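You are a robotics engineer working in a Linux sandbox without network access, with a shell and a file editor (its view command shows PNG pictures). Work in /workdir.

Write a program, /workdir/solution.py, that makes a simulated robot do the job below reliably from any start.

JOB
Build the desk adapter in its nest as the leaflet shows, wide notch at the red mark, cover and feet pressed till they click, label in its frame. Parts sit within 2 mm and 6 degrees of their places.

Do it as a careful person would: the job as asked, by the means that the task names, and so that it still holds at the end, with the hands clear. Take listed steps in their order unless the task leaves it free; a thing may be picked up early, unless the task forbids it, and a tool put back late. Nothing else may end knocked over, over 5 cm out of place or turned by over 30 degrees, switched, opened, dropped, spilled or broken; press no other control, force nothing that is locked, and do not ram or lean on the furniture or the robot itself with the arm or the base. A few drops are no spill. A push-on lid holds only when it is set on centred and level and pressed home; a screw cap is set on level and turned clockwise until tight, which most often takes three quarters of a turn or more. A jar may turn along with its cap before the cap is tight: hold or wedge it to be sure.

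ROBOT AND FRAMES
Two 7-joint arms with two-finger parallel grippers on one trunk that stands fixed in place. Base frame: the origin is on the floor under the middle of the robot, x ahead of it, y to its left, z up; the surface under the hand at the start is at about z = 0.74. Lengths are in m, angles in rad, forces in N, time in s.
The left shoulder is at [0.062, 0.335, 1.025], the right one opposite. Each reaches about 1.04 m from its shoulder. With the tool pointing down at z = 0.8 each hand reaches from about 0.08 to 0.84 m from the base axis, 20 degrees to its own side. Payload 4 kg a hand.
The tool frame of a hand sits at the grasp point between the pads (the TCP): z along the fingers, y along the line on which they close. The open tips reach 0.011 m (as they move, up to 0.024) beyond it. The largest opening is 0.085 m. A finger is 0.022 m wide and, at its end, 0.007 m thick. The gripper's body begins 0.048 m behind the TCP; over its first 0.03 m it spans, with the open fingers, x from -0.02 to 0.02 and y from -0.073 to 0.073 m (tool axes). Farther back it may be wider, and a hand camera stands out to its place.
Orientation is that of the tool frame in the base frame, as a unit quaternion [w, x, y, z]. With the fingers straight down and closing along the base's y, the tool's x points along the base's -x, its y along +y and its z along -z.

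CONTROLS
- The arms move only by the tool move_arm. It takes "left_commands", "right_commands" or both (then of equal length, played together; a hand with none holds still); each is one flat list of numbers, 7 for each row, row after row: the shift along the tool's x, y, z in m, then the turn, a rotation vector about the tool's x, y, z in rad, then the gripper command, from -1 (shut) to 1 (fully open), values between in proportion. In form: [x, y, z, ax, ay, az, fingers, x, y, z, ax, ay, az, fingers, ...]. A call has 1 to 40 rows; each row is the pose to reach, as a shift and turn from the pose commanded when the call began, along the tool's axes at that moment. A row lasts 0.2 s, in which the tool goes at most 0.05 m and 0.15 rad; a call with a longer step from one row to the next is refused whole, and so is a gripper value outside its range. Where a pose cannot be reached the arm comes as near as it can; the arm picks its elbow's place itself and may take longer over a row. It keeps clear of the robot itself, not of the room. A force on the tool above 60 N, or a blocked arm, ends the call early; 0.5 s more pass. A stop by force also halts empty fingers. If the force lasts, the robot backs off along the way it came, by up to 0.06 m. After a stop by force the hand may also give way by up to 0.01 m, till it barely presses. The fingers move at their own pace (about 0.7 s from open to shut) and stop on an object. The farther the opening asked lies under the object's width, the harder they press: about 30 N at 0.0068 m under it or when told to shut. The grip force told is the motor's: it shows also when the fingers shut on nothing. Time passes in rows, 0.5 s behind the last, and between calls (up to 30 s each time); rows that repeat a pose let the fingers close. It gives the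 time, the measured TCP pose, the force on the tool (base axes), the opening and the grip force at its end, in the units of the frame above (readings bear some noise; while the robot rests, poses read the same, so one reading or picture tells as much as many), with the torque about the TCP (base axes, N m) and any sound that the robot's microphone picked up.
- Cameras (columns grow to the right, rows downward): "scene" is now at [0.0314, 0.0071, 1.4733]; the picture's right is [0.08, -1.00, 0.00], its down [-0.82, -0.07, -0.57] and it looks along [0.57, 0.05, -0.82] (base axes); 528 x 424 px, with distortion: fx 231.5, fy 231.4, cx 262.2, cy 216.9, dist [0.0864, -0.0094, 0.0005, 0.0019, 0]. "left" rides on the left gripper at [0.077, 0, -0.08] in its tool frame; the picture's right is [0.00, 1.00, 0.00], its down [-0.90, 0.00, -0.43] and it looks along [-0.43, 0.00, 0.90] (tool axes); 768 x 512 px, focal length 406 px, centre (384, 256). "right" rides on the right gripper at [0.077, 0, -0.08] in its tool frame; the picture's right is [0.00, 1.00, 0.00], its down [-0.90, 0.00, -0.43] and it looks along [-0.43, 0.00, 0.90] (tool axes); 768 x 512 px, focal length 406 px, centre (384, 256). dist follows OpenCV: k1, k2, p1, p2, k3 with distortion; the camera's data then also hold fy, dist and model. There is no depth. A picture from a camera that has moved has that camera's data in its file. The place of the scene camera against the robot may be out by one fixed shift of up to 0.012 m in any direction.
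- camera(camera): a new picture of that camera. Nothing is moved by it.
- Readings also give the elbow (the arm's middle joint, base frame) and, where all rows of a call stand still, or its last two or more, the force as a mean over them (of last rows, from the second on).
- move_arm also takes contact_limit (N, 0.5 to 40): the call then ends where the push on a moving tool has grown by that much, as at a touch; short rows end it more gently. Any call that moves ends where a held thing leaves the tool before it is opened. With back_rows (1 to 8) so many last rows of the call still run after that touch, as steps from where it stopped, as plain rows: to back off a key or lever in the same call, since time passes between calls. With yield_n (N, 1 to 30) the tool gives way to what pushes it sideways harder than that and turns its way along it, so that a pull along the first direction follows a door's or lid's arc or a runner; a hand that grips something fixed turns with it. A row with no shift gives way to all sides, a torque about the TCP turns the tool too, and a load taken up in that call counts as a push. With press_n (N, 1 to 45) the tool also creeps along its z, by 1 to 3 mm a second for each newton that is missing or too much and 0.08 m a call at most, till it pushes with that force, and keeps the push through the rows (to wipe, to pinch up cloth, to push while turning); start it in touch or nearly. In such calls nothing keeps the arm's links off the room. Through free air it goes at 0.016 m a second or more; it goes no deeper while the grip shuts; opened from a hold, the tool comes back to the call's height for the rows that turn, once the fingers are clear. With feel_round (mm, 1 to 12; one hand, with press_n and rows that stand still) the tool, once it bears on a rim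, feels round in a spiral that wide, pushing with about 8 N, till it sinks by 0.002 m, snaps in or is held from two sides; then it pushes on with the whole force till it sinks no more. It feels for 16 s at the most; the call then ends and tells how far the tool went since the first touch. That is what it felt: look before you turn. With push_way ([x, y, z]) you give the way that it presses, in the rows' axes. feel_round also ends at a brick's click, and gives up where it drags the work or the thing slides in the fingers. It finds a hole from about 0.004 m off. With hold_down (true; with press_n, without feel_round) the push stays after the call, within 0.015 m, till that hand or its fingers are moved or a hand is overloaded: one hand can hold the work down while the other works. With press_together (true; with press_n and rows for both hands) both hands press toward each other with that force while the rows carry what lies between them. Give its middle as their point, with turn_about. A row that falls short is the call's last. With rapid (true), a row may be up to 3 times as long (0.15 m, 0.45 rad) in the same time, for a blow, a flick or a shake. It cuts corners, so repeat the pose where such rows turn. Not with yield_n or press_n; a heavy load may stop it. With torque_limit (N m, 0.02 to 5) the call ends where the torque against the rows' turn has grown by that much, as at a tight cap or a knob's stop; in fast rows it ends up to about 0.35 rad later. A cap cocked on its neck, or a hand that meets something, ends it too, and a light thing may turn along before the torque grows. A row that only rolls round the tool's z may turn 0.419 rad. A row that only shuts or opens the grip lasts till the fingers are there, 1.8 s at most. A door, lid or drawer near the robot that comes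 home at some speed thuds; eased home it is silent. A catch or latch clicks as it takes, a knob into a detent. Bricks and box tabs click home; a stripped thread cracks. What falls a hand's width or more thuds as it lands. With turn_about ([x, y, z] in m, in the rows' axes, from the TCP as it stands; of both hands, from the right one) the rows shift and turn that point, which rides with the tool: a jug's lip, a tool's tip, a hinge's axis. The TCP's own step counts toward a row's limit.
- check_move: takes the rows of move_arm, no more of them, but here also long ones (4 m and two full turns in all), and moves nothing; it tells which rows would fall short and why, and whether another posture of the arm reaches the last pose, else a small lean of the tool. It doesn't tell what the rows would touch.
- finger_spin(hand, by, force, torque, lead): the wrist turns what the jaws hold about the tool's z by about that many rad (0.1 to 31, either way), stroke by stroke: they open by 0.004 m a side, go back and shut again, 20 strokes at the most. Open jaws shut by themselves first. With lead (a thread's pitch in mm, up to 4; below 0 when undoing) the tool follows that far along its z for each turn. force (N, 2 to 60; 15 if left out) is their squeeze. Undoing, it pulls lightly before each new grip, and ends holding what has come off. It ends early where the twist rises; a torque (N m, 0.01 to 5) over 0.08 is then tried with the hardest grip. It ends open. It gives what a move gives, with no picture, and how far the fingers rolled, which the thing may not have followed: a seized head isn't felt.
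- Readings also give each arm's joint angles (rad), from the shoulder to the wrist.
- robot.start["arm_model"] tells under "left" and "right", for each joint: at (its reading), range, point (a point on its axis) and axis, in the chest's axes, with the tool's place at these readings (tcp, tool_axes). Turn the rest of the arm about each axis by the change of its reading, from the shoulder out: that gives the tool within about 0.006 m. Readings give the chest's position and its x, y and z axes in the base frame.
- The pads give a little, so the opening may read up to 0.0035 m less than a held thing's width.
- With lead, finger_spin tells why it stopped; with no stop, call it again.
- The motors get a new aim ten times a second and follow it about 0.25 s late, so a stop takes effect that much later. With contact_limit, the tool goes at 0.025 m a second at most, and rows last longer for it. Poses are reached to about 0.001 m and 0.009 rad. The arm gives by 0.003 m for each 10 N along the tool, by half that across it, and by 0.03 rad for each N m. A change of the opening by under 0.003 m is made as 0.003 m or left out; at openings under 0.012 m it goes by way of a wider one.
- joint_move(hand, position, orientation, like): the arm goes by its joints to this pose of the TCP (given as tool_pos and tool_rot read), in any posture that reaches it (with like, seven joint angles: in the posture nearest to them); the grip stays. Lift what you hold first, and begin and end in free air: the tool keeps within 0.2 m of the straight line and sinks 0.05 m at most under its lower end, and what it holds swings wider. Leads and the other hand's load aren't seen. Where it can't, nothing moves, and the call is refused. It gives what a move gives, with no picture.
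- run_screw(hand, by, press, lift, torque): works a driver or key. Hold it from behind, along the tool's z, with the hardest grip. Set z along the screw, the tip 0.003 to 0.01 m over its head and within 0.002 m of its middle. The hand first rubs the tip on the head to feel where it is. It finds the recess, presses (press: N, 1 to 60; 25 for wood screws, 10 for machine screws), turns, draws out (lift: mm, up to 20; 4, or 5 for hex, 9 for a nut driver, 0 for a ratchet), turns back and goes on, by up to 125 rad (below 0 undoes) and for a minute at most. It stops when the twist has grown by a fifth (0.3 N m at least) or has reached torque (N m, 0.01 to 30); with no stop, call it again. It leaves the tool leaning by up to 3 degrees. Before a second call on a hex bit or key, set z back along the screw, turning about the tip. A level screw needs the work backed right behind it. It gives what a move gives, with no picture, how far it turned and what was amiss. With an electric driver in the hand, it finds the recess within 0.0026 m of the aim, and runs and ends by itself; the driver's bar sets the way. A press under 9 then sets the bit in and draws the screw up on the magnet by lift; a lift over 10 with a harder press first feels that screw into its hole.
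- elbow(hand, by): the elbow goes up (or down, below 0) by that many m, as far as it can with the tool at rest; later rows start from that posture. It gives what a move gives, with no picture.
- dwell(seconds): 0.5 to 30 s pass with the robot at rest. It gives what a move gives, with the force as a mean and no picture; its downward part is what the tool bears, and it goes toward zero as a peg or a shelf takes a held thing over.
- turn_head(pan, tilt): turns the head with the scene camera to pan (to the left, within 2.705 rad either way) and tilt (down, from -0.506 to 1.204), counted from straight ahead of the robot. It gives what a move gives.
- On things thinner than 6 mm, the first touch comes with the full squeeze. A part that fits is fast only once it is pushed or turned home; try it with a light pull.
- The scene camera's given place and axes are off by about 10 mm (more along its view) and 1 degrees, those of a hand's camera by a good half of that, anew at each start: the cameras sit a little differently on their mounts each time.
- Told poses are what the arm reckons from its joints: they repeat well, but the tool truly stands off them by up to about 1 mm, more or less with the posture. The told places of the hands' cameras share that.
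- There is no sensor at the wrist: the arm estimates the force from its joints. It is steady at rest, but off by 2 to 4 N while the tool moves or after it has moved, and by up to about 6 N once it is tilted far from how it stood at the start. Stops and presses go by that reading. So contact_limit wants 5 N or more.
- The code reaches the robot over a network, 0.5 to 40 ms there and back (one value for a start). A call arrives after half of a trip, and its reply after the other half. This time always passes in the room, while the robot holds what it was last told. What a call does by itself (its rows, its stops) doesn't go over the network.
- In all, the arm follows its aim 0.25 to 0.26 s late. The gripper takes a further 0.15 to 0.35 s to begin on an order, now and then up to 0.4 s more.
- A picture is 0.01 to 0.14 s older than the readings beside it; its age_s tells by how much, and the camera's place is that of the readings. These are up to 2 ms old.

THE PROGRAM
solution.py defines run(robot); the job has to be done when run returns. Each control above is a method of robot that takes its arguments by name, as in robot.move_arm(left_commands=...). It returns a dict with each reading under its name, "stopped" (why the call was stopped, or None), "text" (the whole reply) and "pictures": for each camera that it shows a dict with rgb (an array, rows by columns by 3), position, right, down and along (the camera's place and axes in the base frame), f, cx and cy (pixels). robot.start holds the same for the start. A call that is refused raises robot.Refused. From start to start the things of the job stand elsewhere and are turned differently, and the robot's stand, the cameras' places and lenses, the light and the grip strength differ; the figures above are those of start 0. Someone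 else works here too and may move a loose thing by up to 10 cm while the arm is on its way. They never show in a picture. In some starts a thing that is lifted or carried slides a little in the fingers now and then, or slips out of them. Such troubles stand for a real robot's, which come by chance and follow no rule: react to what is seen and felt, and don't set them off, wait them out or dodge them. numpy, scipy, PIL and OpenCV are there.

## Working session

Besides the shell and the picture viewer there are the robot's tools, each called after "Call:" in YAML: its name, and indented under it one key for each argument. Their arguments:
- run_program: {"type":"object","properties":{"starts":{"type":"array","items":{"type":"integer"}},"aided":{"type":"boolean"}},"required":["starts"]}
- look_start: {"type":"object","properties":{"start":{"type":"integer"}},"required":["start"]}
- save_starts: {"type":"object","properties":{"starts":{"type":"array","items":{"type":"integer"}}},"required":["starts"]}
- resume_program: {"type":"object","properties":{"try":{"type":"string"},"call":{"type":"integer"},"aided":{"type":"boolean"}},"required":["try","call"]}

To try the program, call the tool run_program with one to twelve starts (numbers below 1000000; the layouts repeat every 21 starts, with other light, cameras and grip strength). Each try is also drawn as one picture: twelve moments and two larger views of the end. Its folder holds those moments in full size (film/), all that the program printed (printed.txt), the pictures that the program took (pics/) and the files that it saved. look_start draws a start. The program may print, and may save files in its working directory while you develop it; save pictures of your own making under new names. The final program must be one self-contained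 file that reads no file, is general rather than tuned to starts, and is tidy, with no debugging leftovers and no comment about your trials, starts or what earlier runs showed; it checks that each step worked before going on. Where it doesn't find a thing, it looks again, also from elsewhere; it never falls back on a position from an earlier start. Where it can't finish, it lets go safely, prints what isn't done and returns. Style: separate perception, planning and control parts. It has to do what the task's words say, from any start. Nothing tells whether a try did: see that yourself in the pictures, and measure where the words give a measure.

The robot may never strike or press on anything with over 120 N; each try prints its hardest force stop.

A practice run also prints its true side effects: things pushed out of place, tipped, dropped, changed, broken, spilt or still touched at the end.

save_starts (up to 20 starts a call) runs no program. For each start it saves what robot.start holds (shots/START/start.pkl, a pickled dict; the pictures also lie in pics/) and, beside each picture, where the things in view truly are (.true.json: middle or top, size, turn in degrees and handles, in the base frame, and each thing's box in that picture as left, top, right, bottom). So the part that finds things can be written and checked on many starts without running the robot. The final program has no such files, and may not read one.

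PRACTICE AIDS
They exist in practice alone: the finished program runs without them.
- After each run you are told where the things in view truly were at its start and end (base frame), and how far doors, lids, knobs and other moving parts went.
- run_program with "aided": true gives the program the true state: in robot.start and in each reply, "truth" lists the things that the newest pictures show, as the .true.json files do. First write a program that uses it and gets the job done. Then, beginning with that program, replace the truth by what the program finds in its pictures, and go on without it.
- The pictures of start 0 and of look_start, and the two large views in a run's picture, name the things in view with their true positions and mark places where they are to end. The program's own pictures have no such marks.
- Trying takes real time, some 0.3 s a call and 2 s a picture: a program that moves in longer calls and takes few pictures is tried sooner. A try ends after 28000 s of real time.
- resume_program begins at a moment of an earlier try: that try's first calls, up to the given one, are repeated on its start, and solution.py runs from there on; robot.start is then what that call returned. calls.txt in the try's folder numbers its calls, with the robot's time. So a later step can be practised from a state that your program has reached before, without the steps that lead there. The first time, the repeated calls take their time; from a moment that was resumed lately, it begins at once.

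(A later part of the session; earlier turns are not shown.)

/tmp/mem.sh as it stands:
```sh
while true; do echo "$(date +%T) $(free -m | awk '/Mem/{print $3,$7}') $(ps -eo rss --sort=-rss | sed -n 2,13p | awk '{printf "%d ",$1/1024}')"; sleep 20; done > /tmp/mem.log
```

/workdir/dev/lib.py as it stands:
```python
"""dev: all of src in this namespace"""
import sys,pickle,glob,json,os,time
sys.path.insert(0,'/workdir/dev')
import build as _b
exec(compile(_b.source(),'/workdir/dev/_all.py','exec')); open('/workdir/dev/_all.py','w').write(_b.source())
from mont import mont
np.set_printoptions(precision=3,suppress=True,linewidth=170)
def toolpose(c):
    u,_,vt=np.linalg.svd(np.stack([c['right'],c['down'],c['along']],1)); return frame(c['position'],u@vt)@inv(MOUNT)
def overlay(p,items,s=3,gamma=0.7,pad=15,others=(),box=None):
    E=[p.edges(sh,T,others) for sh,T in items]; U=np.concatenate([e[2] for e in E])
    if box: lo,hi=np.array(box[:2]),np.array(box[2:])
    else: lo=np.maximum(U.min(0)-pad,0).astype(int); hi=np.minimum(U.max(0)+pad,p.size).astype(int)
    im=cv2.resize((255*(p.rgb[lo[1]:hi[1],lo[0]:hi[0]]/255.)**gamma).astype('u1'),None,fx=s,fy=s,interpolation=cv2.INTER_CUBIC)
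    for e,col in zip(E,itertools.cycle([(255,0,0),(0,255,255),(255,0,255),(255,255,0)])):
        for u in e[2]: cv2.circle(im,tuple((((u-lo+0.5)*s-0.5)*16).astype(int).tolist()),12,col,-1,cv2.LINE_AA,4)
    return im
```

```bash
cd /workdir/dev; cat src/60_arm.py src/62_label.py; cat t20.py; cat hooks.py m1.py tail.py drop.py
```

```text
# ========================================================================================= Control


class Slipped(Exception):
    """The held thing has left the fingers."""

    def __init__(self, arm, thing):
        super().__init__(f'the {thing.kind.name} slipped out of the fingers')
        self.arm, self.thing = arm, thing


class Arm:
    """One arm: the pose last commanded (`aim`), its readings, what it holds (`load`), and its moves."""

    def __init__(self, robot, side):
        self.robot, self.side = robot, side
        self.linkage = Linkage(robot.start, side)
        self.offset, self.opening, self.mount = np.zeros(3), WIDEST, MOUNT
        self.load, self.clicked = None, False
        self.read(robot.start)
        self.first_picture = self.picture(robot.start)
        self.aim = self.pose

    def calibrate(self, pictures):
        """Finds the camera's true place on the hand from the fingers in these pictures, and corrects them."""
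        steps = [step_between(MOUNT, mount) for mount in map(camera_mount, pictures) if mount is not None]
        if steps:
            self.mount = stepped(MOUNT, np.median(steps, 0))
        for picture in pictures:
            picture.pose = picture.tool @ self.mount
        return bool(steps)

    def read(self, reply):
        w, x, y, z = reply[self.side + '_tool_rot']
        point = np.array(reply[self.side + '_tool_pos']) + self.offset
        self.stands_at(frame(point, Rotation.from_quat([x, y, z, w]).as_matrix()))
        self.width, self.force = reply[self.side + '_width'], np.array(reply[self.side + '_wrist_force'])
        self.joints, self.elbow = reply[self.side + '_joint angles'], np.array(reply[self.side + '_elbow'])
        self.roll = (self.joints[4] + self.joints[6]) * self.linkage.sense
        self.stopped = reply['stopped']
        self.clicked |= bool(re.search('heard:.*(snap|click)', reply['text']))

    def picture(self, reply=None):
        """A picture from this hand. The camera's data also tell the tool's pose more finely than the readings."""
        data = (reply or self.robot.camera(camera=self.side))['pictures'][self.side]
        u, _, vt = np.linalg.svd(np.stack([data['right'], data['down'], data['along']], 1))
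        tool = frame(data['position'], u @ vt) @ inv(MOUNT)
        self.offset = self.offset + tool[:3, 3] - self.pose[:3, 3]
        self.stands_at(tool)
        return Picture(data, tool, self.mount, self.width)

    def stands_at(self, pose):
        self.pose = pose
        if self.load:
            self.load.thing.T = pose @ self.load.pose

    @property
    def tangled(self):
        """Whether the elbow has sunk or the wrist has turned over, so that the arm can't reach what it should."""
        return self.elbow[2] < self.linkage.elbow(self.pose)[2] - 0.08 or abs(self.joints[4]) > 1.9

    def holds(self, width):
        """Whether the opening is that of a thing of this width, given that the pads give a little."""
        return abs(self.width - width + 1.5 * MM) < 3.5 * MM

    def send(self, poses, **options):
        """One call of move_arm. Returns whether the arm came to the last pose."""
        order = float(np.clip(2 * self.opening / WIDEST - 1, -1, 1))
        rows = [float(value) for T in poses for value in (*step_between(self.aim, T), order)]
        self.read(self.robot.move_arm(**{self.side + '_commands': rows}, **options))
        distance, angle = gap_between(self.pose, poses[-1])
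        there = not self.stopped and distance < 4 * MM and angle < 0.04
        self.aim = poses[-1] if there and 'press_n' not in options else self.pose
        if self.load and ('left the tool' in (self.stopped or '') or not self.holds(self.load.width)):
            lost, self.load = self.load.thing, None
            raise Slipped(self, lost)
        return there

    def follow(self, way, speed=0.22, spin=0.7, **options):
        """Goes through these poses at up to `speed` m/s and `spin` rad/s, easing in and out."""
        way = [self.aim, *way]
        effort = [max(d / (0.2 * speed), a / (0.2 * spin), 1e-6) for d, a in map(gap_between, way, way[1:])]
        marks = np.r_[0, np.cumsum(effort)]
        count = int(np.ceil(marks[-1])) + 1
        while True:
            paces = np.minimum(np.minimum(np.arange(1, count + 1), np.arange(count, 0, -1) - 0.6) / 2.5, 1.0)
            if paces.sum() >= marks[-1]:
                break
            count += 1
        places = np.interp(np.cumsum(paces) * marks[-1] / paces.sum(), marks, np.arange(len(way)))
        rows = [blend(way[k], way[k + 1], s - k) for s in places for k in [min(int(s), len(way) - 2)]]
        while rows:
            many = next((k for k, T in enumerate(rows[:40]) if gap_between(self.aim, T)[1] > 2.9), 40)
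            if not self.send(rows[:many], **options):
                return False
            rows = rows[many:]
        return True

    def unfold(self, T):
        """Goes to T by the joints, ending with the elbow up. Only for free air."""
        x, y, z, w = Rotation.from_matrix(T[:3, :3]).as_quat().tolist()
        try:
            self.read(self.robot.joint_move(hand=self.side, position=T[:3, 3].tolist(), orientation=[w, x, y, z],
                                            like=self.linkage.angles(T)))
        except self.robot.Refused:
            return False
        self.aim = self.pose
        return not self.stopped

    def probe(self, way, limit=6.0, speed=0.015):
        """Goes slowly through these poses, stopping at a touch. Returns whether it got to the last untouched."""
        rows = []
        for A, B in zip([self.aim, *way], way):
            distance, angle = gap_between(A, B)
            count = int(np.clip(np.ceil(max(distance / (0.2 * speed), angle / 0.03)), 1, 40 // len(way)))
            rows += [blend(A, B, (k + 1) / count) for k in range(count)]
        return self.send(rows, contact_limit=limit)

    @property
    def lag(self):
        """How far the tool stands off the pose commanded, as a step in its own axes."""
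        return step_between(self.pose, self.aim)

    def grip(self, opening):
        self.opening = opening
        self.send([self.aim])

    def rest(self, rows=2):
        self.send([self.aim] * rows)

    def push(self, force, **options):
        """Pushes straight down with this force for a moment."""
        self.send([self.aim] * 8, press_n=force, push_way=(-self.aim[2, :3]).tolist(), **options)

    def feel_in(self, wide, force):
        """Feels round, `wide` mm at most, for the way down, and pushes on with this force."""
        self.send([self.aim] * 2, press_n=force, feel_round=wide, push_way=(-self.aim[2, :3]).tolist())
class Labelling:
    """Both hands at the label. One carries it by an edge. The other watches, and pins it down, since its glue
    holds on to the lower finger. Once it lies flat it sticks, so it has to be right before it is let go."""

    PULL = np.array([0.45 * MM, -0.3 * MM, 0, 0, 0, -0.9 * DEG])  # how it gives as the finger leaves its edge at +x

    def __init__(self, hands, label, pinch):
        self.hands, self.bench, self.label, self.pinch = hands, hands.bench, label, pinch
        self.arm, self.watcher = hands.arms[pinch.side], hands.arms[pinch.watcher]

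    @property
    def screens(self):
        return [(finger_shape(round(self.arm.width, 4)), self.arm.pose, 2.5 * MM)]

    def sight(self):
        """Sees the label through the watcher's camera. Returns the picture, or None if it doesn't show the label."""
        picture = self.watcher.picture()
        T = sight_label(picture, self.label.T, 8 * MM, self.screens)
        if T is None:
            return None
        self.label.T = T
        if self.arm.load:
            self.arm.load.pose = inv(self.arm.pose) @ T
        return picture

    def watch(self, T):
        self.watcher.opening = 0.0
        return self.hands.travel(self.watcher, self.pinch.watching(T))

    def take(self):
        """Pinches the label where it overhangs the feeder, and draws it off. Returns whether it came."""
        arm, pinch, label = self.arm, self.pinch, self.label
        ready = backed(label.T @ pinch.grip, 0.04)
        self.hands.park(self.watcher)
        self.hands.park(arm)
        arm.opening = pinch.opening
        if not (arm.unfold(arm.linkage.within(raised(ready, 0.15))) and self.watch(label.T) and self.sight()):
            return False
        arm.follow([raised(ready, 0.04)], speed=0.12)
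        if not (arm.probe([ready], 7, 0.025) and self.sight() and arm.probe([stepped(label.T @ pinch.grip, arm.lag)], 7, 0.025)):
            arm.follow([frame(EZ * (arm.aim - ready)[2, 3]) @ ready], speed=0.05)
            return False
        arm.grip(0.0)
        arm.load = Load(label, 0.0, inv(pinch.grip))
        arm.follow([label.T @ frame(mm(0, -40, 12)) @ inv(label.T) @ arm.aim], speed=0.03)
        if not self.sight():
            arm.load = None
            arm.grip(pinch.opening)
        return arm.load is not None

    def bring(self):
        place = self.bench.place_for(LABEL_STEP)
        over = raised(self.pinch.slanted(place) @ inv(self.arm.load.pose), 0.02)
        self.hands.rise(self.watcher, 0.06, 0.2)
        self.arm.follow([raised(self.arm.aim, 0.025), raised(over, 0.045), over], speed=0.12)

    def set_down(self, lead):
        """Steers the label by sight till its far edge touches, `lead` off its place. Returns whether it was seen."""
        arm, bench, lags = self.arm, self.bench, []
        self.watch(bench.place_for(LABEL_STEP))
        for height in (7 * MM, 4 * MM, None):
            picture = self.sight()
            if picture is None:
                return False
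            sight_work(bench, picture)
            lags.append(arm.lag)
            goal = self.pinch.slanted(stepped(bench.place_for(LABEL_STEP), lead))
            aim = stepped(goal @ inv(arm.load.pose), np.mean(lags[-2:], 0))
            if height:
                arm.follow([raised(aim, height)], speed=0.03)
        arm.probe([raised(aim, -1.5 * MM)], 5, 0.005)
        return True

    def pin(self):
        """Holds the far edge down with the watcher's finger tips. Returns how far off it would lie if flat, or None."""
        watcher, pinch, place = self.watcher, self.pinch, self.bench.place_for(LABEL_STEP)
        pull = pinch.grip[:3, 2]
        behind = carry(pinch.grip, EZ * tip_beyond(0))
        point = behind + pull * (-14 * MM * pinch.edge - behind[0]) / pull[0]
        T = fingertip_on(carry(place, point + mm(0, 3, 1.5)), pinch.watcher_axes(place))
        watcher.follow([raised(T, 0.025), raised(T, 7 * MM)], speed=0.06)
        watcher.probe([raised(stepped(T, watcher.lag), -5 * MM)], 5, 0.01)
        watcher.push(20, hold_down=True)
        picture = watcher.picture()
        sight_work(self.bench, picture)
        place = self.bench.place_for(LABEL_STEP)
        seen = sight_leaning(picture, pinch.slanted(place), place @ pinch.far, self.screens)
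        if seen is None:
            return None
        edge = inv(place) @ seen @ pinch.far
        return step_between(frame(), flat(*edge[:2, 3], 0, yaw_of(edge)) @ inv(pinch.far))

    def lay(self):
        """Pins the label in its frame, anew if it isn't true there, and draws the finger from under it."""
        pull = self.PULL * [self.pinch.edge, 1, 1, 1, 1, self.pinch.edge]
        lead = -pull
        self.bring()
        for attempt in range(8):
            if not self.set_down(lead):
                return False
            off = self.pin()
            miss = np.zeros(6) if off is None else off + pull
            if off is not None and norm([*miss[:2] / (0.85 * MM), miss[5] / (2.2 * DEG)]) < 1 + 0.1 * attempt or attempt == 7:
                break
            lead = lead - 0.4 * miss
            self.hands.rise(self.watcher, 0.025, 0.05)
            self.hands.rise(self.arm, 5 * MM, 0.03)
        self.arm.load = None
        self.arm.grip(5 * MM)
        self.arm.follow([backed(self.arm.aim, 0.04)], speed=0.1)
        self.label.T = self.bench.place_for(LABEL_STEP)
        return True

    def withdraw(self):
        """Takes both hands away, and turns the level one down again."""
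        self.hands.rise(self.watcher)
        self.hands.park(self.watcher)
        self.hands.rise(self.arm, self.bench.level + 0.23 - self.arm.aim[2, 3], 0.15)
        self.arm.unfold(self.hands.planner.rest_pose(self.arm.side))
from t_plan import *
from cal import ortho
def at(r,n,snap):
    p,b=pk(r,n); d=pickle.load(open(rundir(r)+'/snap%02d.pk'%snap,'rb')); b.bare=d['bare']; b.fixtures=[(box_shape('pink',*(bd[1]*1e3)),T) for bd,T in d['fix']]
    for t in b.things: t.T=ortho(t.T)
    s=pickle.load(open('/workdir/shots/0/start.pkl','rb')); s.update(d['start'])
    return b,Planner(b,{k:Linkage(s,k) for k in('left','right')})
def show(m): return m and ('RAKE' if isinstance(m,Rake) else '%s %s lean %.0f/%.0f head %.0f w %.1f o%.0f -> %s y%.0f t%.0f'%(m.side,'final' if m.final else 'ROUGH' if m.rough else 'relay',np.arcsin(m.take[2,0])/DEG,np.arcsin((m.goal@m.grip)[2,0])/DEG,yaw_of(m.take)/DEG,m.width*1e3,(m.opening-m.width)*1e3,(m.goal[:2,3]*1e3).round(),yaw_of(m.goal)/DEG,tilt_of(m.goal)/DEG))
if __name__=='__main__':
    b,pl=at('31.52',195,4); t=b.loose(INLET)[0]; print(t.T.round(3)); step=STEPS[4]
    T0=t.T
    for yaw in range(0,360,45):
        t.T=turned(T0,yaw*DEG,t.middle); t0=time.time(); c,m=pl.relay(t,step,(0,0)); print(yaw,round(c,2),show(m),len(list(pl.options(t,[resting(INLET,.74)@frame((.45,0,0))],[0]))),'%.1f'%(time.time()-t0))
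_wrap(Arm,'picture',_pic)
_wrap(Arm,'calibrate',lambda r,a,p:_log('mount',a.side,r,_st(step_between(MOUNT,a.mount))))
_wrap(Job,'survey',lambda r,j:_log('survey','; '.join(_th(t) for t in j.bench.things if not t.built)))
_wrap(Job,'look_close',lambda r,j,t,l:_log('close',r,_th(t)))
_wrap(Job,'look_about',lambda r,j,k,p:_log('ABOUT','; '.join(_th(t) for t in j.bench.loose(k))))
_wrap(Slipped,'__init__',before=lambda s,a,t:_log('SLIP',_th(t)))
_wrap(Job,'do',before=lambda j,s:(_save(j,STEPS.index(s)),_log('=== STEP',STEPS.index(s),s.kind.name)))
_wrap(Planner,'next_move',lambda m,p,t,s:_log('plan',m and (('RAKE',m.side,m.begin[:3,3],m.end[:3,3]) if isinstance(m,Rake) else (m.side,'final' if m.final else 'ROUGH' if m.rough else 'relay','lean %.0f/%.0f roll %.0f head %.0f open %.0f'%(np.arcsin(m.take[2,0])/DEG,np.arcsin((m.goal@m.grip)[2,0])/DEG,np.arcsin(m.take[2,1])/DEG,np.arctan2((m.goal@m.grip)[1,0],(m.goal@m.grip)[0,0])/DEG,(m.opening-m.width)*1e3)))))
_wrap(Hands,'pick_up',lambda r,h,m:_log('pick',r,'w %.1f'%(h.arms[m.side].width*1e3),_th(m.thing)))
_f0=Load.take
def _tk(l,fit,p,o):
    b=p.tool@l.pose; c=frame(carry(b,EZ*l.thing.kind.hold[0]),p.tool[:3,:3]); first=l.marks is None; _f0(l,fit,p,o)
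    _log(' held' if first else ' SLID','m%.2f'%fit.match,_st(step_between(c,fit.T@inv(b)@c)),'marks',len(l.marks[0]))
Load.take=_tk
_wrap(Load,'marks_kept',lambda r,l,p:setattr(l,'kept',r))
_wrap(globals(),'sight_nest',lambda r,*a:r or _log(' NEST NOT SEEN'))
_wrap(Hands,'sight_both',lambda r,h,a,s:_log(' miss',_st(step_between(r,a.load.thing.T)),'lag',(a.aim-a.pose)[:3,3]*1e3,'k%.2f'%a.load.kept,'base',_st(step_between(h.bench.the(NEST).T,h.bench.the(s.base).T))[[0,1,5]]))
_wrap(Hands,'press',lambda r,h,*k:_log('PRESS',r))
_wrap(Hands,'put_aside',before=lambda h,a:_log('ASIDE'))
_wrap(Hands,'set_in',lambda r,h,a,*k:_log('set_in',r,'click',a.clicked))
_wrap(Arm,'probe',lambda r,a,way,*k,**kw:_log(' probe',r,'F',a.force,'end',(a.pose-way[-1])[:3,3]*1e3))
def _in(r,b,t,s,ps):
    pl=b.place_for(s,near=r[1].T); fr=Fit(t.kind.shape,r[1].T,ps,FREELY,(8,5,3,2),b.screens(t)); sh=ps[-1].tint_shares(t.kind.shape,r[1].T,b.screens(t))
    _log('inspect',r[0],_st(step_between(pl,r[1].T)),'m%.2f'%r[1].match,'free',_st(step_between(pl,fr.T)),'m%.2f'%fr.match,'tint %.2f/%d'%(sh.mean() if len(sh) else -1,len(sh)))
_wrap(globals(),'inspect',_in)
_wrap(globals(),'notch_evidence',lambda r,*a:_log(' notch %.2f'%r))
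_wrap(Arm,'read',lambda r,a,rep:a.tangled and _log(' TANGLED',a.side,a.elbow,a.joints))
_wrap(Arm,'unfold',lambda r,a,T:_log(' UNFOLD',r,a.side,a.joints))
_wrap(Labelling,'take',lambda r,l:_log('L take',r,l.label.T[:3,3]*1e3,l.arm.load and _st(step_between(inv(l.pinch.grip),l.arm.load.pose))))
_wrap(Labelling,'sight',lambda r,l:r or _log('L NOT SEEN'))
_wrap(Labelling,'set_down',lambda r,l,lead:_log('L down',r,'lead',_st(lead)[[0,1,5]],'at',_st(step_between(l.pinch.slanted(l.bench.place_for(LABEL_STEP)),l.label.T))))
_wrap(Labelling,'pin',lambda r,l:_log('L pin',r is not None and _st(r)[[0,1,5]],'F',l.watcher.force))
_wrap(Job,'stick_label',before=lambda j:(_save(j,12),_log('=== LABEL')))
_run=run
def run(robot):
    import sys
    global REC,START
    out=sys.stdout; sys.stdout=open('log.txt','w',buffering=1); t0=time.time(); REC=_Rec(robot); START=robot.start
    _wrap(Job,'build',before=lambda j:JOB.append(j))
    try: _run(REC)
    except Exception: traceback.print_exc(file=sys.stdout); print(traceback.format_exc()[-300:],file=out)
    sys.stdout=out; L=open('log.txt').read().split('\n')
    print('real %.0f'%(time.time()-t0),'todo',len(JOB[0].to_do),*[l for l in L if l.startswith('Stopped')],'slips',sum('SLIP' in l for l in L),'aside',sum('ASIDE' in l for l in L),'about',sum('ABOUT' in l for l in L),'surveys',JOB[0].surveys)
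# ---- dev tail: logging, snapshots
import pickle,copyreg,functools,time,os,traceback,glob
np.set_printoptions(precision=2,suppress=True,linewidth=200)
_K={k.name:k for k in globals().copy().values() if isinstance(k,Kind)}
class _Rec:
    def __init__(s,r,n=0): s._r,s.n,s.start,s.Refused,s.last,s.truth,s.np=r,n,r.start,r.Refused,r.start,r.start.get('truth'),0
    def __getattr__(s,k):
        f=getattr(s._r,k)
        def g(**kw):
            s.n+=1; r=f(**kw); s.last=r if 'clock' in r else s.last
            if r.get('truth'): s.truth=r['truth']
            ex=[l for l in r['text'].split('\n') if l.strip() and not l.startswith(('left_','right_','clock','chest','head '))and k!='camera']
            ex=[l for l in ex if not l.startswith(_QUIET)]
            if ex or r['stopped']: print('      #%d %s %s'%(s.n,{a:b for a,b in kw.items() if 'commands' not in a and a not in('push_way','like','orientation','position')},' | '.join(ex)[:330] or r['stopped']))
            return r
        return g
_QUIET=('left joints allow','right joints allow')
def _log(*a): print('%4d %5.0f'%(REC.n,REC.last['clock']),*a)
def _st(s): return np.r_[s[:3]*1e3,s[3:]/DEG]
def _wrap(o,name,after=None,before=None):
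    f=o[name] if isinstance(o,dict) else getattr(o,name)
    def g(*a,**k):
        if before: before(*a,**k)
        r=f(*a,**k)
        if after: after(r,*a,**k)
        return r
    o.__setitem__(name,g) if isinstance(o,dict) else setattr(o,name,g)
def _th(t): return '%s %s y%.0f t%.0f s%.2f m%.2f'%(t.kind.name.split()[-1],t.T[:3,3]*1e3,yaw_of(t.T)/DEG,tilt_of(t.T)/DEG,t.score,t.margin)
def _pic(r,arm,reply=None):
    r.n=REC.n
    with open('p%04d.pk'%REC.n if reply is None else 'p0000%s.pk'%arm.side,'wb') as f:
        pickle.dump(dict(jpg=cv2.imencode('.png',r.rgb)[1],f=r.f,c=r.centre+0.5,tool=r.tool,mount=arm.mount,width=arm.width,side=arm.side,things=[(t.kind.name,t.T,t.built) for t in JOB[0].bench.things] if JOB else []),f)
JOB=[]
def _save(job,i):
    b=job.bench
    pickle.dump(dict(n=REC.n,i=i,level=b.level,bare=b.bare,fix=[(s.bounds,T) for s,T in b.fixtures],things=[(t.kind.name,t.T,t.score,t.margin,t.built) for t in b.things],surveys=job.surveys,last=job.hands.last.side,
        arms={k:dict(mount=a.mount,aim=a.aim,offset=a.offset,opening=a.opening) for k,a in job.hands.arms.items()},start={k:v for k,v in START.items() if k in('arm_model','chest position')}),open('snap%02d.pk'%i,'wb'))
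def _load(robot,f):
    global REC,START
    d=pickle.load(open(f,'rb')); REC=_Rec(robot,d['n']); START=dict(robot.start); START.update(d['start'])
    START['pictures']={k:robot.camera(camera=k)['pictures'][k] for k in('left','right')}; REC.n+=2; REC.start=START
    job=Job(REC); b=job.bench; b.level,b.bare,job.surveys=d['level'],d['bare'],d['surveys']; job.hands.last=job.hands.arms[d['last']]
    b.fixtures=[(box_shape('pink',*(bd[1]*1e3)),T) for bd,T in d['fix']]; b.things=[Thing(_K[n],*r) for n,*r in d['things']]
    for k,a in job.hands.arms.items(): a.__dict__.update(d['arms'][k])
    JOB[:]=[job]; return job,d['i']
def _begin(robot):
    global REC,START
    REC=_Rec(robot); START=robot.start; job=Job(REC); JOB[:]=[job]; return job
def _truth(*names): return [(t['name'].split()[-1],t['centre'],t['yaw'],t['tilt']) for t in REC.truth or [] if any(n in t['name'] for n in names)]
# dev: lets parts go on their way, to practise recovery
_rng=[None]; _dropped=set()
_si=Hands.set_in
def _set_in(h,arm,step,goal):
    if _rng[0] is None: _rng[0]=np.random.default_rng(int(abs(START['left_tool_pos'][0]*1e4+START['right_tool_pos'][1]*1e8))+SEED)
    i=STEPS.index(step); r=_rng[0]
    if i not in _dropped:
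        _dropped.add(i); p,f=r.random(),r.random()**0.7
        if p<PDROP[i]:
            h.park(next(a for a in h.arms.values() if a is not arm))
            way=h.planner.way(arm,raised(goal@inv(arm.load.pose),step.entry+0.015),arm.load); k=max(1,int(f*len(way)+0.5))
            arm.follow(way[:k]); _log('INJECT f=%.2f'%f,'in nest',(carry(inv(h.bench.the(NEST).T),arm.load.thing.T[:3,3])*1e3).round())
            arm.grip(min(WIDEST,arm.width+8*MM))
    return _si(h,arm,step,goal)
Hands.set_in=_set_in
SEED=2; PDROP=[.15]*8+[.15]*4
```

```bash
cd /workdir/dev; pkill -f /tmp/mem.sh; cp -r src src_c9; cat lg.sh; W=170 ./lg.sh 35.96 380 540 | head -90; cat data.py t_plan.py | head -60; grep -n "FEEDER\|LABEL_ON" src/1*.py
```

```text
#!/bin/bash
# lg.sh run.start from to [grep -v pattern]
f=$(ls -d /workdir/runs/$(printf %03d ${1%.*})_start${1#*.})/log.txt
awk -v a=${2:-0} -v b=${3:-9999} '{n=$1; sub("#","",n); if (n ~ /^[0-9]+$/) cur=n+0; if (cur>=a && cur<=b) print}' $f | grep -v '^  File\|^    [a-z~^]\|^Traceback' | grep -v "${4:-zzzz}" | sed -E 's/ +/ /g; s/\[ /[/g; s/ \]/]/g; s/the right tool|the left tool//; s/stopped in row [0-9]+ \((left|right) hand\)://; s/the force on the tool changed.*/touch/; s/; the commanded pose.*//; s/went since the first touch://; s/held (m[0-9.]+) \[(-?0\. ){5}-?0\.\]/held \1 =/; s/(\.[0-9])[0-9]([] ])/\1\2/g' | cut -c1-${W:-170}
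 381 696 miss [-0.2 -0.3 10.3 0.1 0.3 0.] lag [0.1 0.2 -0.0] k0.9 base [0.3 -0.2 0.0]
 382 698 probe True F [-0.9 0.3 4.8] end [0.4 -0.3 3.1]
 383 698 miss [-0.0 0.6 1.4 0.3 -0.1 -0.] lag [-0.7 0.1 -3.] k0.9 base [0.5 -0.4 -0.0]
 385 700 SLID m0.6 [-0.6 0.3 -2.8 -0. 0.1 -0.] marks 76
 385 700 miss [0.0 1.1 0.9 0.4 -0.1 0.] lag [0.1 -0.2 0.1] k0.3 base [0.6 0.2 -0.1]
 387 704 set_in True click False
 389 706 inspect True [0.0 0.5 1.1 0. 0. -0.] m0.8 free [0.0 1.2 2.3 0.3 0.0 -0.2] m0.9 tint 1.00/16
 #392 {'contact_limit': 6}  touch
 392 711 probe False F [-1.2 -1.8 2.] end [-0.1 0.4 5.9]
 #393 {'press_n': 35} heard: snap
 394 715 PRESS True
 396 716 inspect True [-0.1 0.6 0.7 0. 0. 0.] m0.9 free [-0.1 1.1 1.5 0.4 0.3 -0.2] m0.9 tint 1.00/16
 396 716 === STEP 9 rubber foot
 398 722 close True foot [428.3 400.7 739.7] y-3 t0 s0.9 m0.12
 398 722 plan ('left', 'final', 'lean 15/15 roll -0 head -46 open 16')
 401 728 pick False w 29.0 foot [428.3 400.7 739.7] y-3 t0 s0.9 m0.12
 405 737 close True foot [428.9 402.9 740.0] y1 t0 s0.8 m0.14
 405 737 plan ('left', 'final', 'lean 15/15 roll 0 head -46 open 16')
 407 740 pick False w 29.0 foot [428.9 402.9 740.0] y1 t0 s0.8 m0.14
 412 749 close True foot [427.8 402.6 739.7] y-0 t0 s0.9 m0.15
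 412 749 plan ('left', 'final', 'lean 15/15 roll -0 head -46 open 16')
 414 754 pick False w 29.7 foot [427.8 402.6 739.7] y-0 t0 s0.9 m0.15
 419 763 close True foot [427.7 402.6 739.6] y0 t0 s0.9 m0.13
 419 763 plan ('left', 'final', 'lean 15/15 roll -0 head -46 open 16')
 421 769 pick False w 29.0 foot [427.7 402.6 739.6] y0 t0 s0.9 m0.13
 426 778 close True foot [427.9 402.6 740.] y1 t0 s0.8 m0.12
 426 778 plan ('left', 'final', 'lean 15/15 roll -0 head -46 open 16')
 428 783 pick False w 29.0 foot [427.9 402.6 740.] y1 t0 s0.8 m0.12
 433 792 close True foot [427.6 402.4 739.8] y-1 t0 s0.8 m0.16
 433 792 plan ('left', 'final', 'lean 15/15 roll -0 head -46 open 16')
 435 798 pick False w 29.0 foot [427.6 402.4 739.8] y-1 t0 s0.8 m0.16
 440 807 close True foot [427.6 402.4 739.6] y0 t0 s0.8 m0.13
 440 807 plan ('left', 'final', 'lean 15/15 roll -0 head -46 open 16')
 442 812 pick False w 29.0 foot [427.6 402.4 739.6] y0 t0 s0.8 m0.13
 455 831 survey nest [608.2 135.9 738.4] y-91 t0 s0.9 m0.21; feeder [527.7 388.0 738.] y-90 t0 s0.8 m0.35; foot [432.2 404.1 740.] y-2 t0 s0.8 m0.07; foot [728.2 67.4 739
 460 852 close True foot [428.3 402.7 739.8] y-5 t0 s0.8 m0.12
 460 852 plan ('left', 'final', 'lean 15/15 roll -0 head -46 open 16')
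 462 857 pick False w 29.7 foot [428.3 402.7 739.8] y-5 t0 s0.8 m0.12
 467 866 close True foot [428.5 403.0 739.9] y-6 t0 s0.8 m0.12
 467 866 plan ('left', 'final', 'lean 15/15 roll -0 head -46 open 16')
 469 872 pick False w 29.0 foot [428.5 403.0 739.9] y-6 t0 s0.8 m0.12
 474 881 close True foot [428.3 402.8 739.8] y-6 t0 s0.8 m0.12
 474 881 plan ('left', 'final', 'lean 15/15 roll -0 head -46 open 16')
 476 887 pick False w 29.0 foot [428.3 402.8 739.8] y-6 t0 s0.8 m0.12
 481 896 close True foot [428.1 402.4 739.6] y-7 t0 s0.9 m0.12
 481 896 plan ('left', 'final', 'lean 15/15 roll -0 head -46 open 16')
 483 902 pick False w 28.7 foot [428.1 402.4 739.6] y-7 t0 s0.9 m0.12
 488 911 close True foot [427.9 402.6 739.5] y-9 t0 s0.8 m0.14
 488 911 plan ('left', 'final', 'lean 15/15 roll -0 head -46 open 16')
 490 917 pick False w 28.4 foot [427.9 402.6 739.5] y-9 t0 s0.8 m0.14
 495 926 close True foot [427.9 402.6 739.5] y-12 t0 s0.9 m0.13
 495 926 plan ('left', 'final', 'lean 15/15 roll -0 head -46 open 16')
 497 932 pick False w 28.7 foot [427.9 402.6 739.5] y-12 t0 s0.9 m0.13
 502 941 close True foot [428.0 402.6 739.4] y-10 t0 s0.9 m0.14
 502 941 plan ('left', 'final', 'lean 15/15 roll -0 head -46 open 16')
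 504 947 pick False w 29.0 foot [428.0 402.6 739.4] y-10 t0 s0.9 m0.14
 509 956 close True foot [427.8 402.6 739.3] y-12 t0 s0.9 m0.13
 509 956 plan ('left', 'final', 'lean 15/15 roll -0 head -46 open 16')
 511 962 pick False w 28.7 foot [427.8 402.6 739.3] y-12 t0 s0.9 m0.13
 522 977 survey nest [608.2 135.9 738.4] y-91 t0 s0.9 m0.21; feeder [528.6 387.8 737.5] y-91 t0 s0.6 m0.35; foot [427.8 402.6 739.3] y-12 t0 s0.9 m0.13; foot [442.2 176.0
 527 1003 close True foot [439.5 398.1 741.9] y167 t106 s0.7 m0.09
 527 1003 plan ('RAKE', 'left', array([0.43, 0.41, 0.7]), array([0.35, 0.44, 0.7]))
 #530 {'contact_limit': 7}  touch
 530 1026 probe False F [0.9 -1. 1.3] end [3.1 -0.2 1.2]
 535 1034 ABOUT foot [442.2 176.0 739.9] y-1 t0 s0.8 m0.08; foot [728.8 66.3 739.9] y1 t0 s0.8 m0.06; foot [428.2 402.7 739.9] y2 t0 s0.8 m0.11
 539 1047 close True foot [445.8 174.1 739.7] y-2 t0 s0.8 m0.11
 539 1047 plan ('left', 'final', 'lean -0/-0 roll -0 head -1 open 16')
from lib import *
def truths(n):
    out=[]
    for c in('scene','left','right'):
        for t in json.load(open(f'/workdir/shots/{n}/pics/000_{c}.true.json'))['things']:
            if not any(t['name']==o['name'] and t['centre']==o['centre'] for o in out): out.append(t)
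    return out
STARTS=sorted(int(n) for n in os.listdir('/workdir/shots'))
def startpics(n):
    s=pickle.load(open(f'/workdir/shots/{n}/start.pkl','rb')); f=f'/workdir/shots/{n}/mount.pk'
    P=[Picture(s['pictures'][k],toolpose(s['pictures'][k]),MOUNT,0.0851) for k in('left','right')]
    if not os.path.exists(f): pickle.dump([camera_mount(p) for p in P],open(f,'wb'))
    for p,m in zip(P,pickle.load(open(f,'rb'))): p.pose=p.tool@m
    return P
def lp(f):
    d=pickle.load(open(f,'rb')); c=d['pictures'][d['side']]; p=Picture(c,toolpose(c),MOUNT,d['last'][d['side']+'_width']); p.pose=p.tool@camera_mount(p); return p
NAMES={'lower shell':SHELL,'shield channel':CHANNEL,'finished circuit board':BOARD,'grey inlet':INLET,'orange output block':BLOCK,'blue thermal pad':PAD,'copper shield can':CAN,'rating label':LABEL,'desk adapter cover':COVER,'rubber foot':FOOT,'label feeder':FEEDER}
def tpose(t):
    k=NAMES.get(t['name']); T=flat(*t['centre'][:2],t['foot_top_z'][0],t['yaw']*DEG)
    if k is INLET: T=T@frame((0,-0.00145,0))
    if k is BLOCK: T=T@frame((0,0.00145,0))
    if k is FEEDER: T=T@frame((0,0.004,0))
    if k is FOOT and t['tilt']==180: T=T@frame((0,0,0.012),turn(EX*np.pi))
    return k,T
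KINDS={k.name:k for k in list(NAMES.values())+[NEST]}
def rundir(r): return glob.glob('/workdir/runs/%03d_start%s'%(int(str(r).split('.')[0]),str(r).split('.')[1] if '.' in str(r) else '*'))[0]
def pk(r,n):
    n=min((int(os.path.basename(f)[1:5]) for f in glob.glob(rundir(r)+'/p????.pk')),key=lambda k:abs(k-int(n)-0.1))
    d=pickle.load(open(rundir(r)+'/p%04d.pk'%int(n),'rb'))
    p=Picture(dict(rgb=cv2.imdecode(d['jpg'],1),f=d['f'],cx=d['c'][0],cy=d['c'][1]),d['tool'],d['mount'],d['width']); p.side=d['side']; p.width=d['width']
    b=Bench(); b.things=[Thing(KINDS[k],T,built=bu) for k,T,bu in d['things']]
    return p,b
from data import *
W=pickle.load(open('layouts.pk','rb')); K={k.name:k for k in list(NAMES.values())+[NEST]}
def mk(n):
    P=startpics(n); b=Bench(); b.fixtures=find_leaflet(P,0.74)+find_trays(P,0.74); b.bare=seen_from_above(P,['mat'],b.cells)
    b.bare[(b.cells[...,0]>0.31)&(b.cells[...,0]<0.5)&(abs(b.cells[...,1]-W[n][0][1][1,3])<0.38)]=1
    b.things=[Thing(K[nm],T) for nm,T in W[n] if nm!='label']; b.the(NEST).T[2,3]=0.74
    s=pickle.load(open(f'/workdir/shots/{n}/start.pkl','rb'))
    return b,Planner(b,{k:Linkage(s,k) for k in('left','right')})
if __name__=='__main__':
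  for n in [int(a) for a in sys.argv[1:]] or range(21):
    b,pl=mk(n); out=[]; t0=time.time()
    for st in STEPS:
        if not b.loose(st.kind): continue
        th=b.loose(st.kind)[0]; o=st.kind.name.split()[-1][:4]
        for i in range(5):
            m=pl.next_move(th,st)
            if m is None: o+=' NONE'; break
            if isinstance(m,Rake): o+=' RAKE%s%d'%(m.side[0],np.arcsin(m.begin[2,0])/DEG); th.T=m.end@inv(m.begin)@th.T; continue
            l=lambda T: int(round(np.arcsin(T[2,0])/DEG))
            o+=' %s%d'%(m.side[0].upper(),l(m.take))+('/%d'%l(m.goal@m.grip) if abs(l(m.take)-l(m.goal@m.grip))>2 else '')+('r%d'%round(np.arcsin(m.take[2,1])/DEG) if abs(m.take[2,1])>0.05 else '')+('' if m.opening-m.width>0.015 else 'o%d'%round((m.opening-m.width)*1e3))+('' if m.final else '>')
            th.T=m.goal
            if m.final: break
        th.T=b.place_for(st); th.built=True; out.append(o)
    print(n,'t%.0f'%(time.time()-t0),' | '.join(out),flush=True)
src/12_kinds.py:22:FEEDER = Kind('label feeder', feeder_shape(), 'slate', mm(60, 55, 75))
src/12_kinds.py:65:LABEL_ON_FEEDER = frame(mm(0, -59, 75))
```

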